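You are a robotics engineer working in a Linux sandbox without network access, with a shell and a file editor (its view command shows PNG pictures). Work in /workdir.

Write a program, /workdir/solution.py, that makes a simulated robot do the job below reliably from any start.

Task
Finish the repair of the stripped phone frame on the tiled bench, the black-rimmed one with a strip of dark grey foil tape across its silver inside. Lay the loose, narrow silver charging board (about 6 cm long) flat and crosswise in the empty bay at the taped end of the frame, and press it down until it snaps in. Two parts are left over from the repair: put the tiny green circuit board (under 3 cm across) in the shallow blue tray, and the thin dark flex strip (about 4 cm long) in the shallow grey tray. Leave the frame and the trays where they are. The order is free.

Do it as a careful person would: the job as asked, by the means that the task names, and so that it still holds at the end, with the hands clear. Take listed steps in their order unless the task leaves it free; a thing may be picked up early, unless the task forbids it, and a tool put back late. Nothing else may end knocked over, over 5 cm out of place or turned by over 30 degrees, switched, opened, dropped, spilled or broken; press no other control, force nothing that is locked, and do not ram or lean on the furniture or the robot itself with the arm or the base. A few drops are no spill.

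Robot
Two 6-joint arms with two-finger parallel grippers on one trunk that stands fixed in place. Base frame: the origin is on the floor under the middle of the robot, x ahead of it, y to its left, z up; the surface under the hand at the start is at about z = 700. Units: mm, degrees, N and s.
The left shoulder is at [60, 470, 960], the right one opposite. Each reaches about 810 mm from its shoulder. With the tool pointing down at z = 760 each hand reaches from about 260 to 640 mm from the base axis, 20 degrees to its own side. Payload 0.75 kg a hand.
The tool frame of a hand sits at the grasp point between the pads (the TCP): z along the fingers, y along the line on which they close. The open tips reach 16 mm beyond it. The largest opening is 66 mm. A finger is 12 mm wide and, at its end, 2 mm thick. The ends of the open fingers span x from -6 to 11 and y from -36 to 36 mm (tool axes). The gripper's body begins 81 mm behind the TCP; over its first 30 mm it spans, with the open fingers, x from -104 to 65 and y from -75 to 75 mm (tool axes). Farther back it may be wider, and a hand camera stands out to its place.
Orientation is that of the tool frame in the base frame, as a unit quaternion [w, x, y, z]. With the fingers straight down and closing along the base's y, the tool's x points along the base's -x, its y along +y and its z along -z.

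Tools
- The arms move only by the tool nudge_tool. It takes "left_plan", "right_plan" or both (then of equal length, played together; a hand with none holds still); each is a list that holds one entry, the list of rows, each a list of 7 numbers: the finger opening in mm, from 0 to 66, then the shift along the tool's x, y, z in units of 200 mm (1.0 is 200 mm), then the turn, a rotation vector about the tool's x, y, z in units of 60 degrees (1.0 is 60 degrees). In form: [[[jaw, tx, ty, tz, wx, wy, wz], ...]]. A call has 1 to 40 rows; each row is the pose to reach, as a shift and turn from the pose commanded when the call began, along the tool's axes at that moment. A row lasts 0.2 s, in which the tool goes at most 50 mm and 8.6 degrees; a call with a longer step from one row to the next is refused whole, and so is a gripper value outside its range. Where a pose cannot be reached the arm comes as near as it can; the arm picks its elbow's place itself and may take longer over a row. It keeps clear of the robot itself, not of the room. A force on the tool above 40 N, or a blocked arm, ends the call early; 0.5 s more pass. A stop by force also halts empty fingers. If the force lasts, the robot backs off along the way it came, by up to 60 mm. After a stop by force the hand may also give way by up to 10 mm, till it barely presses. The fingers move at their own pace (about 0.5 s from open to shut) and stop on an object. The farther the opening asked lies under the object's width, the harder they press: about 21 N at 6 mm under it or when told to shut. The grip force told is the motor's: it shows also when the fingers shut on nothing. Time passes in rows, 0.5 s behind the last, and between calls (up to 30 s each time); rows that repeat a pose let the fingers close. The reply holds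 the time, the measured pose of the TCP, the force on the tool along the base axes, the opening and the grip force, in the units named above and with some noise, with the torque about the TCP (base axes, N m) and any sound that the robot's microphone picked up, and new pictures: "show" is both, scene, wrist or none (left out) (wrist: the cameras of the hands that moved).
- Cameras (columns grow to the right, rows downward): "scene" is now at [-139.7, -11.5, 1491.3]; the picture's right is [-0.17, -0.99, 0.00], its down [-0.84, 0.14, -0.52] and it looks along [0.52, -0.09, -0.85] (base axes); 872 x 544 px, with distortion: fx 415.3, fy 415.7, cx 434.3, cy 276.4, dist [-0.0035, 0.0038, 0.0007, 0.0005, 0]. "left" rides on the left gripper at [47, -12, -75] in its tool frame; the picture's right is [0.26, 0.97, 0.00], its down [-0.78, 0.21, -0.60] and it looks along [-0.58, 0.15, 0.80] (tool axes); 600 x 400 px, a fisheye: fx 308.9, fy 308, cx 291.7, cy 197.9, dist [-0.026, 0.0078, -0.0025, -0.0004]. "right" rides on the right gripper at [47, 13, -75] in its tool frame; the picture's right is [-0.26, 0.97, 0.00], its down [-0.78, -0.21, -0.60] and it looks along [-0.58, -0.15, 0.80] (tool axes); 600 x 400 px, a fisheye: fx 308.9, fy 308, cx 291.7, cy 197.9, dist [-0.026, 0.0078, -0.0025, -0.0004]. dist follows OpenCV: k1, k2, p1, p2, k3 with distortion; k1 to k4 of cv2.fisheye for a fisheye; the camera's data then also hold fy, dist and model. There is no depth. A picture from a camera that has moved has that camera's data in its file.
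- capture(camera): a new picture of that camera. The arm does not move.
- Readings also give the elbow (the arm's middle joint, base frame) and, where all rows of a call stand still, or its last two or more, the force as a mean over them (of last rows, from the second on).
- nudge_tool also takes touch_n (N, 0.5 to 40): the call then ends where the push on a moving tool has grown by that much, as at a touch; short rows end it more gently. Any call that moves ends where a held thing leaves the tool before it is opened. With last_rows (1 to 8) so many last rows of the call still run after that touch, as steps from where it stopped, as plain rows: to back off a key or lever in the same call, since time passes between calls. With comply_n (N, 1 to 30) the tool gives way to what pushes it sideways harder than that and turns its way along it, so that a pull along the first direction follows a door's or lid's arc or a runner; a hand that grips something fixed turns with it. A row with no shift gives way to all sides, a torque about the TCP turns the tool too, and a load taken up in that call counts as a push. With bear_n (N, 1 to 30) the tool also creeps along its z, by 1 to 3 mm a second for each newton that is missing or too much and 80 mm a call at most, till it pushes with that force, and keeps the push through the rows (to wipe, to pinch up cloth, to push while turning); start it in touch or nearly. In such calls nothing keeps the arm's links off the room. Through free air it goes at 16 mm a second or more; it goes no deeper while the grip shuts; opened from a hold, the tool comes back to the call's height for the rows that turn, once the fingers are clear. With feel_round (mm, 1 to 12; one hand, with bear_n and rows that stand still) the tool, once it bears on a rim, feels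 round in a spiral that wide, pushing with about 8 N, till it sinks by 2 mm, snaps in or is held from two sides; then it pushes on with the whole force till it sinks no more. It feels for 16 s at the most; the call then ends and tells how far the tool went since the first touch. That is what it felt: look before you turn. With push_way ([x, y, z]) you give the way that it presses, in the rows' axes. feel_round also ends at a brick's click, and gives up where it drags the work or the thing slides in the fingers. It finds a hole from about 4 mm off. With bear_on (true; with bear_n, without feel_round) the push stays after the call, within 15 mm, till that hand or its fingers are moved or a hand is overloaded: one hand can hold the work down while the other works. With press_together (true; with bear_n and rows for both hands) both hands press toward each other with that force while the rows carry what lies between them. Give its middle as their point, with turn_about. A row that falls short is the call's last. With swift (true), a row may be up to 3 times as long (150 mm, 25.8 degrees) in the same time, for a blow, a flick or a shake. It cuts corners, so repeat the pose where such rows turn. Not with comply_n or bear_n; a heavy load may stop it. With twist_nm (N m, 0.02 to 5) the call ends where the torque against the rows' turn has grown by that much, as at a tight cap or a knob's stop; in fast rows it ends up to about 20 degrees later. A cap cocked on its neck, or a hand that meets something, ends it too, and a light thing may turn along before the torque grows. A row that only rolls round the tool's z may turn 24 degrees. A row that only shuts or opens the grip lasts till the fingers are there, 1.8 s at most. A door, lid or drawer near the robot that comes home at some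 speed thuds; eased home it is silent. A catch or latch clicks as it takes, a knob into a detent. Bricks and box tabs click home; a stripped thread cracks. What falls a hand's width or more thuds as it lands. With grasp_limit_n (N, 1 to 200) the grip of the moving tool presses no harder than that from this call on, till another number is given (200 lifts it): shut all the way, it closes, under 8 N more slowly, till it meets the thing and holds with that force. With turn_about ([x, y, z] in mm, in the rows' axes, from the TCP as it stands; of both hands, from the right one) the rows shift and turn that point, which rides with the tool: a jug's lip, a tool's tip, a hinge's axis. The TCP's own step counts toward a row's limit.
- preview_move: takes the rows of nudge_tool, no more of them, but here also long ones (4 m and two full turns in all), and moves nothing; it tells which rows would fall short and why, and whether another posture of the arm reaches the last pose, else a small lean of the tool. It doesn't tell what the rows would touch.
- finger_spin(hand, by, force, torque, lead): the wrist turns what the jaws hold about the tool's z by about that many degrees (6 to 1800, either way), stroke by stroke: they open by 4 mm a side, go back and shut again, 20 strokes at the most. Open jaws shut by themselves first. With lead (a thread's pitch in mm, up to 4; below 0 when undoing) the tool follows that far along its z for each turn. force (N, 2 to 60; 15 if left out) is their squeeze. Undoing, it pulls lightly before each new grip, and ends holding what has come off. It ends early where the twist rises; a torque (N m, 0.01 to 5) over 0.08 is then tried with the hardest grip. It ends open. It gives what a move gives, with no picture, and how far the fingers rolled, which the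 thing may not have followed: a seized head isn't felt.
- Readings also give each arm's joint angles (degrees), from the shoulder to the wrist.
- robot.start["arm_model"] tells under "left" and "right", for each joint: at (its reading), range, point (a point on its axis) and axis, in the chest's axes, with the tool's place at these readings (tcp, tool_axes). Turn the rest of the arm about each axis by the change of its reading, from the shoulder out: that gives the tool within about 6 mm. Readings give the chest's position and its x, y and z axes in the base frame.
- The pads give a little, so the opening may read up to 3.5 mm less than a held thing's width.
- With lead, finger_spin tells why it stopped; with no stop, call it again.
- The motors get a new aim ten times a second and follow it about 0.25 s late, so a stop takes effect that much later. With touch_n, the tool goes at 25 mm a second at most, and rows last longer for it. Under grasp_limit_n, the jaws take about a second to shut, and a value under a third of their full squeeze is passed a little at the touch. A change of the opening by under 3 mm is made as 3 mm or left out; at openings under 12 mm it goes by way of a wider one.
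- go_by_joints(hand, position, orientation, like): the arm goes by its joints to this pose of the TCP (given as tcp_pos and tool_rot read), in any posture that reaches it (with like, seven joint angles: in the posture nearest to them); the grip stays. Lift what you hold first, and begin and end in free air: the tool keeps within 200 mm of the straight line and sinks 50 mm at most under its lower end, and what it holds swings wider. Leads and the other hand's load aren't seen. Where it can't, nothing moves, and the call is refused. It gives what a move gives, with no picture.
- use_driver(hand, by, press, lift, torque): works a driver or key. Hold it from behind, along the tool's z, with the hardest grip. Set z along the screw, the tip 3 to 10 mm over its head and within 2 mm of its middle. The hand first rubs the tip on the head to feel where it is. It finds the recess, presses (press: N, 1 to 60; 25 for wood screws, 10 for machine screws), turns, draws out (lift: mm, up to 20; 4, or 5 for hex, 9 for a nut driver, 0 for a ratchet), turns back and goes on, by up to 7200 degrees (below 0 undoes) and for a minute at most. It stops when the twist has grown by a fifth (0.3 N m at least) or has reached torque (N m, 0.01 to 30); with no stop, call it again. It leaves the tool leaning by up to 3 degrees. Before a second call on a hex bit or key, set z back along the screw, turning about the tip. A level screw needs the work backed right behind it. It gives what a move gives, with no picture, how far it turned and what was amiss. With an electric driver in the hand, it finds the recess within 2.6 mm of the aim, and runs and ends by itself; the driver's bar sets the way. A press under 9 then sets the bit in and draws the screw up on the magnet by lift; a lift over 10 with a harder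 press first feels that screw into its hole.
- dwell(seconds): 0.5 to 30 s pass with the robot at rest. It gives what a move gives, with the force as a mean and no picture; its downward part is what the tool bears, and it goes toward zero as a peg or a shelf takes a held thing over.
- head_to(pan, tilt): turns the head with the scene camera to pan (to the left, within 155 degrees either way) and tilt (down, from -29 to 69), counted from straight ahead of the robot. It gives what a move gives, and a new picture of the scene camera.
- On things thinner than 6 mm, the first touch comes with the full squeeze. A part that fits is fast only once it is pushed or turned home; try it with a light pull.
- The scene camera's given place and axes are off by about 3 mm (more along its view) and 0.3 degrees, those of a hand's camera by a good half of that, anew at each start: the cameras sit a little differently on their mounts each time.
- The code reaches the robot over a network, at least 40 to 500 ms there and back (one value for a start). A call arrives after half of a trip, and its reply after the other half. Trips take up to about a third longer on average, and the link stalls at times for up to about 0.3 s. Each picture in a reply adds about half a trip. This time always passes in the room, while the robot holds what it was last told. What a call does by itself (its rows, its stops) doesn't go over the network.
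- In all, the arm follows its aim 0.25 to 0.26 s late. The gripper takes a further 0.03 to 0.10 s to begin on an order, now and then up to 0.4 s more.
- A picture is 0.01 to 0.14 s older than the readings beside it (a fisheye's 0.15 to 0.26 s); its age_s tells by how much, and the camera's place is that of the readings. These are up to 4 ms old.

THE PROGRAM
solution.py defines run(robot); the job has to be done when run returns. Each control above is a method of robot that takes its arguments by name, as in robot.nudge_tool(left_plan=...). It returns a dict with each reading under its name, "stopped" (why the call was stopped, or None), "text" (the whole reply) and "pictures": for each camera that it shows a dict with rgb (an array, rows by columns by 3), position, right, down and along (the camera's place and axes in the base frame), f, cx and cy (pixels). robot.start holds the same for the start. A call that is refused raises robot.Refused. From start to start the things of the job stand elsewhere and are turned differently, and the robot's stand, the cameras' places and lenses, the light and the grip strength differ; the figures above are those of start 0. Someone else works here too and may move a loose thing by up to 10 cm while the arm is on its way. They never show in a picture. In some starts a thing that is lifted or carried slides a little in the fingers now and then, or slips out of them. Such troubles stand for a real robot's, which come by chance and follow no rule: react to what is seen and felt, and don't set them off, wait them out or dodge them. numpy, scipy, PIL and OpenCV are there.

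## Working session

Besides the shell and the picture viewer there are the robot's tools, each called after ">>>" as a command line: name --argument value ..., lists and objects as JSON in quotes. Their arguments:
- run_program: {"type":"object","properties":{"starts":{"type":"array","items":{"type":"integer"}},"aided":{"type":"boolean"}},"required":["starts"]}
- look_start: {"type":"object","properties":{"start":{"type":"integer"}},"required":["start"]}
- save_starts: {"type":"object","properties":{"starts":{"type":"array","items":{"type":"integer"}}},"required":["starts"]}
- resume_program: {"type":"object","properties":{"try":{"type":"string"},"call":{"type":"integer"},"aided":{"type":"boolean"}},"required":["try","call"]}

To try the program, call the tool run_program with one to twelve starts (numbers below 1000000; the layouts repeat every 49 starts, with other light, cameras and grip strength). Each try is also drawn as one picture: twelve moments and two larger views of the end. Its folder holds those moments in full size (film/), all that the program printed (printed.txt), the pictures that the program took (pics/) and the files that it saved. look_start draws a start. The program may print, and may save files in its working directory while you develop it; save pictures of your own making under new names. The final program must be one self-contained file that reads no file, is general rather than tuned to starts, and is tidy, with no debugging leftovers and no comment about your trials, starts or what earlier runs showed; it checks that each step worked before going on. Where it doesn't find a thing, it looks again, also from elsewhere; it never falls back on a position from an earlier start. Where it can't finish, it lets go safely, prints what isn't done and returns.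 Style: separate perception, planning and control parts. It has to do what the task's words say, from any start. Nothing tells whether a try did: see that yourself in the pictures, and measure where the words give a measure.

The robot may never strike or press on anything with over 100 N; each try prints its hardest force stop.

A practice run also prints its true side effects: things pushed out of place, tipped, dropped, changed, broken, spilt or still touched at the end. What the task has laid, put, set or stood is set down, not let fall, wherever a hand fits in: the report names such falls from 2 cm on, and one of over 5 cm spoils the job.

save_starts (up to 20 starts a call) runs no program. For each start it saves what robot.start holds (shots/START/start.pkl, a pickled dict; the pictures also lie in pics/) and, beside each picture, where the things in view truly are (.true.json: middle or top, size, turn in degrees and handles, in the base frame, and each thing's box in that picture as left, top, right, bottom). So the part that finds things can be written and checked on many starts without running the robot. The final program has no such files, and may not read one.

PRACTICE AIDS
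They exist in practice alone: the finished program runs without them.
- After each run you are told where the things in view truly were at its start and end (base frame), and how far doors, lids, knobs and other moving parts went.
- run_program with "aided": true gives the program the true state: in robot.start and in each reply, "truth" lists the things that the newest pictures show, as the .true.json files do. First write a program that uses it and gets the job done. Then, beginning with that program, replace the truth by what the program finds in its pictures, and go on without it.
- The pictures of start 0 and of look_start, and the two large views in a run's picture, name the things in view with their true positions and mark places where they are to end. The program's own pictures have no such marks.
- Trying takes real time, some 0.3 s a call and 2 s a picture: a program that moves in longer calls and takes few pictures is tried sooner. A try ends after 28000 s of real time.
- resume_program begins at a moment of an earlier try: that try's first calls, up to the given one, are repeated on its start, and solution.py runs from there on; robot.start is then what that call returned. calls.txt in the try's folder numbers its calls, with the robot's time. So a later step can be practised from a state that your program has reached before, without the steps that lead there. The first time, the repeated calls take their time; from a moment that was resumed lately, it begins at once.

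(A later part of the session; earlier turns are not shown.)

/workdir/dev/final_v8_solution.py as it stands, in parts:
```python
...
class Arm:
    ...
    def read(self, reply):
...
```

>>> resume_program --try "068_start306" --call 64 --aided true

```text
start 306: the program ran to its end; ended at 156 s after 0 calls; force stops 0; side effects: none; picture: runs/071_start306/film.png
truly, at the start (base frame, mm): stripped phone frame middle [497.0, -127.0, 703.0], turned -43.0 degrees; small circuit board middle [372.0, 161.0, 701.0], turned 61.0 degrees; board tray top [550.0, 120.0, 702.0], turned -90.0 degrees; black flex strip middle [317.0, -293.0, 701.0], turned -85.0 degrees; scrap tray top [484.0, -334.0, 702.0], turned -78.0 degrees; charging board middle [420.0, 30.0, 702.0], turned -90.0 degrees; blue board tray middle [550.0, 120.0, 712.0], turned -90.0 degrees; grey scrap tray middle [484.0, -334.0, 712.0], turned -78.0 degrees; foil tape strip middle [458.0, -113.0, 702.0], turned -43.0 degrees; foil tape tail middle [483.0, -87.0, 702.0], turned to 0.2 degrees (shut 0.0, open 100.0); foil tape tail middle [472.0, -98.0, 702.0], turned to -0.2 degrees (shut 0.0, open 100.0); empty red can middle [616.0, 354.0, 768.0], turned -132.0 degrees; white backlight panel middle [717.0, 226.0, 713.0], turned -128.0 degrees; small ivory phone shell middle [729.0, 201.0, 709.0], turned -95.0 degrees; gold phone back cover middle [859.0, -318.0, 961.0], turned -147.0 degrees; narrow charger lead tip middle [643.0, -543.0, 703.0], turned 179.0 degrees
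truly, at the end (base frame, mm): stripped phone frame middle [497.0, -127.0, 703.0], turned -43.0 degrees; small circuit board middle [372.0, 161.0, 701.0], turned 61.0 degrees; board tray top [550.0, 120.0, 702.0], turned -90.0 degrees; black flex strip middle [317.0, -293.0, 701.0], turned -85.0 degrees; scrap tray top [484.0, -334.0, 702.0], turned -78.0 degrees; charging board middle [443.0, -68.0, 705.0], turned -48.0 degrees; foil tape tail middle [472.0, -98.0, 702.0], turned to -0.2 degrees (shut 0.0, open 100.0); near board catch middle [430.0, -108.0, 703.0], slid to -0.0 (shut 0.0, open 1.0); foil tape strip middle [458.0, -113.0, 702.0], turned -43.0 degrees; far board catch middle [473.0, -61.0, 703.0], slid to -0.0 (shut 0.0, open 1.0); foil tape tail middle [483.0, -87.0, 702.0], turned to 0.2 degrees (shut 0.0, open 100.0); blue board tray middle [550.0, 120.0, 712.0], turned -90.0 degrees; grey scrap tray middle [484.0, -334.0, 712.0], turned -78.0 degrees; empty red can middle [616.0, 354.0, 768.0], turned -132.0 degrees; black phone back cover middle [759.0, 167.0, 702.0], turned -52.0 degrees; small ivory phone shell middle [729.0, 201.0, 709.0], turned -95.0 degrees
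truly, parts that move: foil tape tail turns from 0 (shut) to 100 (open) degrees: 0.2 at the start, 0.2 to 0.2 on the way, 0.2 at the end; foil tape tail turns from 0 (shut) to 100 (open) degrees: -0.2 at the start, -0.2 to -0.2 on the way, -0.2 at the end; far board catch slides from 0 (shut) to 1 (open) mm: -0 at the start, -0 to -0 on the way, -0 at the end; near board catch slides from 0 (shut) to 1 (open) mm: -0 at the start, -0 to -0 on the way, -0 at the end
STOP None | heard None | [('left', [382.7, 260.1, 1058.8], 65.9), ('right', [450.2, -84.5, 745.8], 1.9)]
stripped phone frame [497.0, -127.0, 703.0] -43.0 0 [700.0, 705.0]
black flex strip [317.0, -293.0, 701.0] -85.0 0 [700.0, 701.0]
charging board [443.0, -68.0, 705.0] -48.0 24 [700.0, 710.0]
```

>>> resume_program --try "068_start303" --call 105 --aided true

```text
start 303: the program ran to its end; ended at 309 s after 0 calls; force stops 1, the hardest at 40 N; side effects: none; picture: runs/072_start303/film.png
truly, at the start (base frame, mm): stripped phone frame middle [414.0, -119.0, 703.0], turned -32.0 degrees; small circuit board middle [335.0, 137.0, 701.0], turned -81.0 degrees; board tray top [480.0, 112.0, 702.0], turned 97.0 degrees; black flex strip middle [295.0, -322.0, 701.0], turned -153.0 degrees; scrap tray top [438.0, -385.0, 702.0], turned 14.0 degrees; charging board middle [370.0, 30.0, 702.0], turned -90.0 degrees; blue board tray middle [480.0, 112.0, 712.0], turned 97.0 degrees; foil tape tail middle [392.0, -82.0, 702.0], turned to 0.2 degrees (shut 0.0, open 100.0); foil tape tail middle [384.0, -96.0, 702.0], turned to -0.2 degrees (shut 0.0, open 100.0); grey scrap tray middle [438.0, -385.0, 712.0], turned 14.0 degrees; foil tape strip middle [373.0, -113.0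, 702.0], turned -32.0 degrees; empty red can middle [566.0, 354.0, 768.0], turned -132.0 degrees; white backlight panel middle [667.0, 226.0, 713.0], turned -128.0 degrees; small ivory phone shell middle [679.0, 201.0, 709.0], turned -95.0 degrees; black phone back cover middle [709.0, 167.0, 702.0], turned -52.0 degrees; narrow charger lead tip middle [593.0, -543.0, 703.0], turned 179.0 degrees
truly, at the end (base frame, mm): stripped phone frame middle [413.0, -120.0, 703.0], turned -31.0 degrees; small circuit board middle [335.0, 137.0, 701.0], turned -81.0 degrees; board tray top [480.0, 112.0, 702.0], turned 97.0 degrees; black flex strip middle [259.0, -270.0, 701.0], turned -152.0 degrees; scrap tray top [438.0, -385.0, 702.0], turned 14.0 degrees; near board catch middle [343.0, -115.0, 703.0], slid to -0.0 (shut 0.0, open 1.0); foil tape strip middle [372.0, -115.0, 702.0], turned -31.0 degrees; charging board middle [359.0, -88.0, 704.0], turned -32.0 degrees; grey scrap tray middle [438.0, -385.0, 712.0], turned 14.0 degrees; foil tape tail middle [383.0, -97.0, 702.0], turned to -0.2 degrees (shut 0.0, open 100.0); foil tape tail middle [391.0, -84.0, 702.0], turned to 0.2 degrees (shut 0.0, open 100.0); far board catch middle [376.0, -61.0, 703.0], slid to -0.0 (shut 0.0, open 1.0); empty red can middle [566.0, 354.0, 768.0], turned -132.0 degrees; blue board tray middle [480.0, 112.0, 712.0], turned 97.0 degrees; narrow charger lead tip middle [593.0, -543.0, 703.0], turned 179.0 degrees; white backlight panel middle [667.0, 226.0, 713.0], turned -128.0 degrees
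truly, parts that move: foil tape tail turns from 0 (shut) to 100 (open) degrees: 0.2 at the start, 0.2 to 0.2 on the way, 0.2 at the end; foil tape tail turns from 0 (shut) to 100 (open) degrees: -0.2 at the start, -0.2 to -0.2 on the way, -0.2 at the end; foil tape tail turns from 0 (shut) to 100 (open) degrees: -0.2 at the start, -0.2 to -0.2 on the way, -0.2 at the end; foil tape tail turns from 0 (shut) to 100 (open) degrees: -0.2 at the start, -0.2 to -0.2 on the way, -0.2 at the end; foil tape tail turns from 0 (shut) to 100 (open) degrees: 0.2 at the start, 0.2 to 0.2 on the way, 0.2 at the end; foil tape tail turns from 0 (shut) to 100 (open) degrees: 0.2 at the start, 0.2 to 0.2 on the way, 0.2 at the end; near board catch slides from 0 (shut) to 1 (open) mm: -0 at the start, -0 to -0 on the way, -0 at the end; far board catch slides from 0 (shut) to 1 (open) mm: -0 at the start, -0 to -0 on the way, -0 at the end
STOP stopped in row 7 (right hand): the force on the tool passed its limit at 40 N (the readings are from after the stop); the commanded pose is now the measured one | heard None | [('left', [383.1, 259.7, 1058.4], 65.9), ('right', [262.5, -269.4, 715.5], 0.0)]
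stripped phone frame [413.0, -120.0, 703.0] -31.0 0 [700.0, 705.0]
black flex strip [259.0, -270.0, 701.0] -152.0 0 [700.0, 701.0]
charging board [359.0, -88.0, 704.0] -32.0 0 [702.0, 706.0]
```

```bash
cd /workdir; cp dev/final_v8_solution.py solution.py; md5sum solution.py runs/068_start300/solution.py
```

```text
4ec1030db48d3c64128c3bf107c5769d  solution.py
4ec1030db48d3c64128c3bf107c5769d  runs/068_start300/solution.py
```

```bash
cd /workdir; python3 - <<'E'
import cv2,numpy as np,glob,os
F=sorted(glob.glob('runs/068_start305/pics/*.png'))
sc=[i for i,f in enumerate(F) if 'scene' in f]
F=F[sc[-2]+1:sc[-1]]
ims=[]
for f in F:
    im=cv2.resize(cv2.imread(f),(330,220)); cv2.putText(im,os.path.basename(f)[:-4],(3,14),0,0.5,(0,0,255),1); ims.append(im)
while len(ims)%5: ims.append(np.zeros_like(ims[0]))
cv2.imwrite('/tmp/v.png',np.vstack([np.hstack(ims[i:i+5]) for i in range(0,len(ims),5)]))
E
python3 -m py_compile solution.py && md5sum solution.py; tail -12 solution.py
```

```text
4ec1030db48d3c64128c3bf107c5769d  solution.py
                    self.park(arm)
                return
        print("Not done: the hands are not clear of the bench.")


def run(robot):
    job = Job(robot)
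    for step, part, home in ((job.fit_board, BOARD, FRAME), (job.sort, STRIP, GREY_TRAY), (job.sort, GREEN, BLUE_TRAY)):
        reason = job.carry_out(step, part, home)
        if reason is not None:
            print(f"Not done: putting the {part.name} in the {home.name} ({reason}).")
    job.withdraw()
```

View /tmp/v.png

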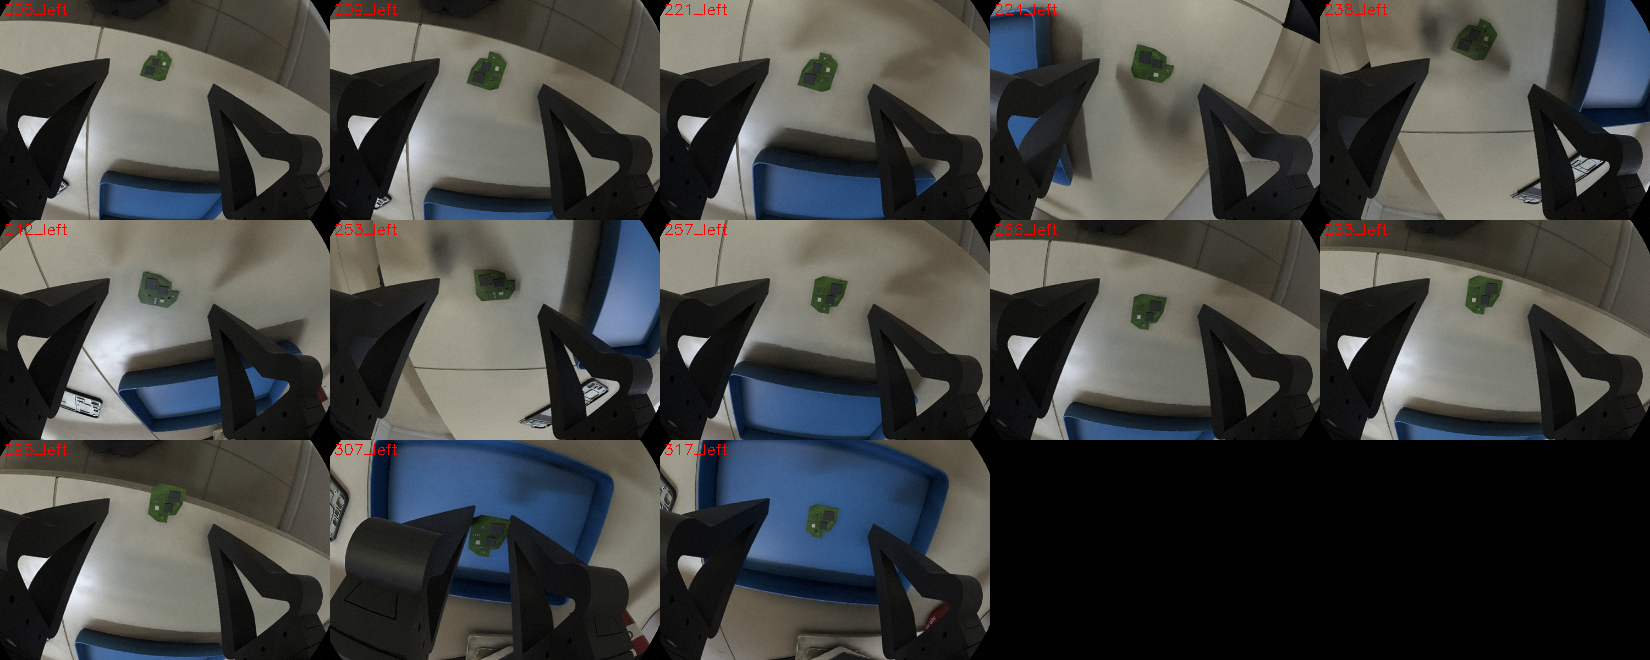

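```bash
cd /workdir && md5sum solution.py dev/final_v8_solution.py && python3 -c "import ast;ast.parse(open('solution.py').read());print('parses')" && grep -nE "truth|open\(|imwrite|pickle" solution.py | head; wc -l solution.py
```

```text
4ec1030db48d3c64128c3bf107c5769d  solution.py
4ec1030db48d3c64128c3bf107c5769d  dev/final_v8_solution.py
parses
2084 solution.py
```

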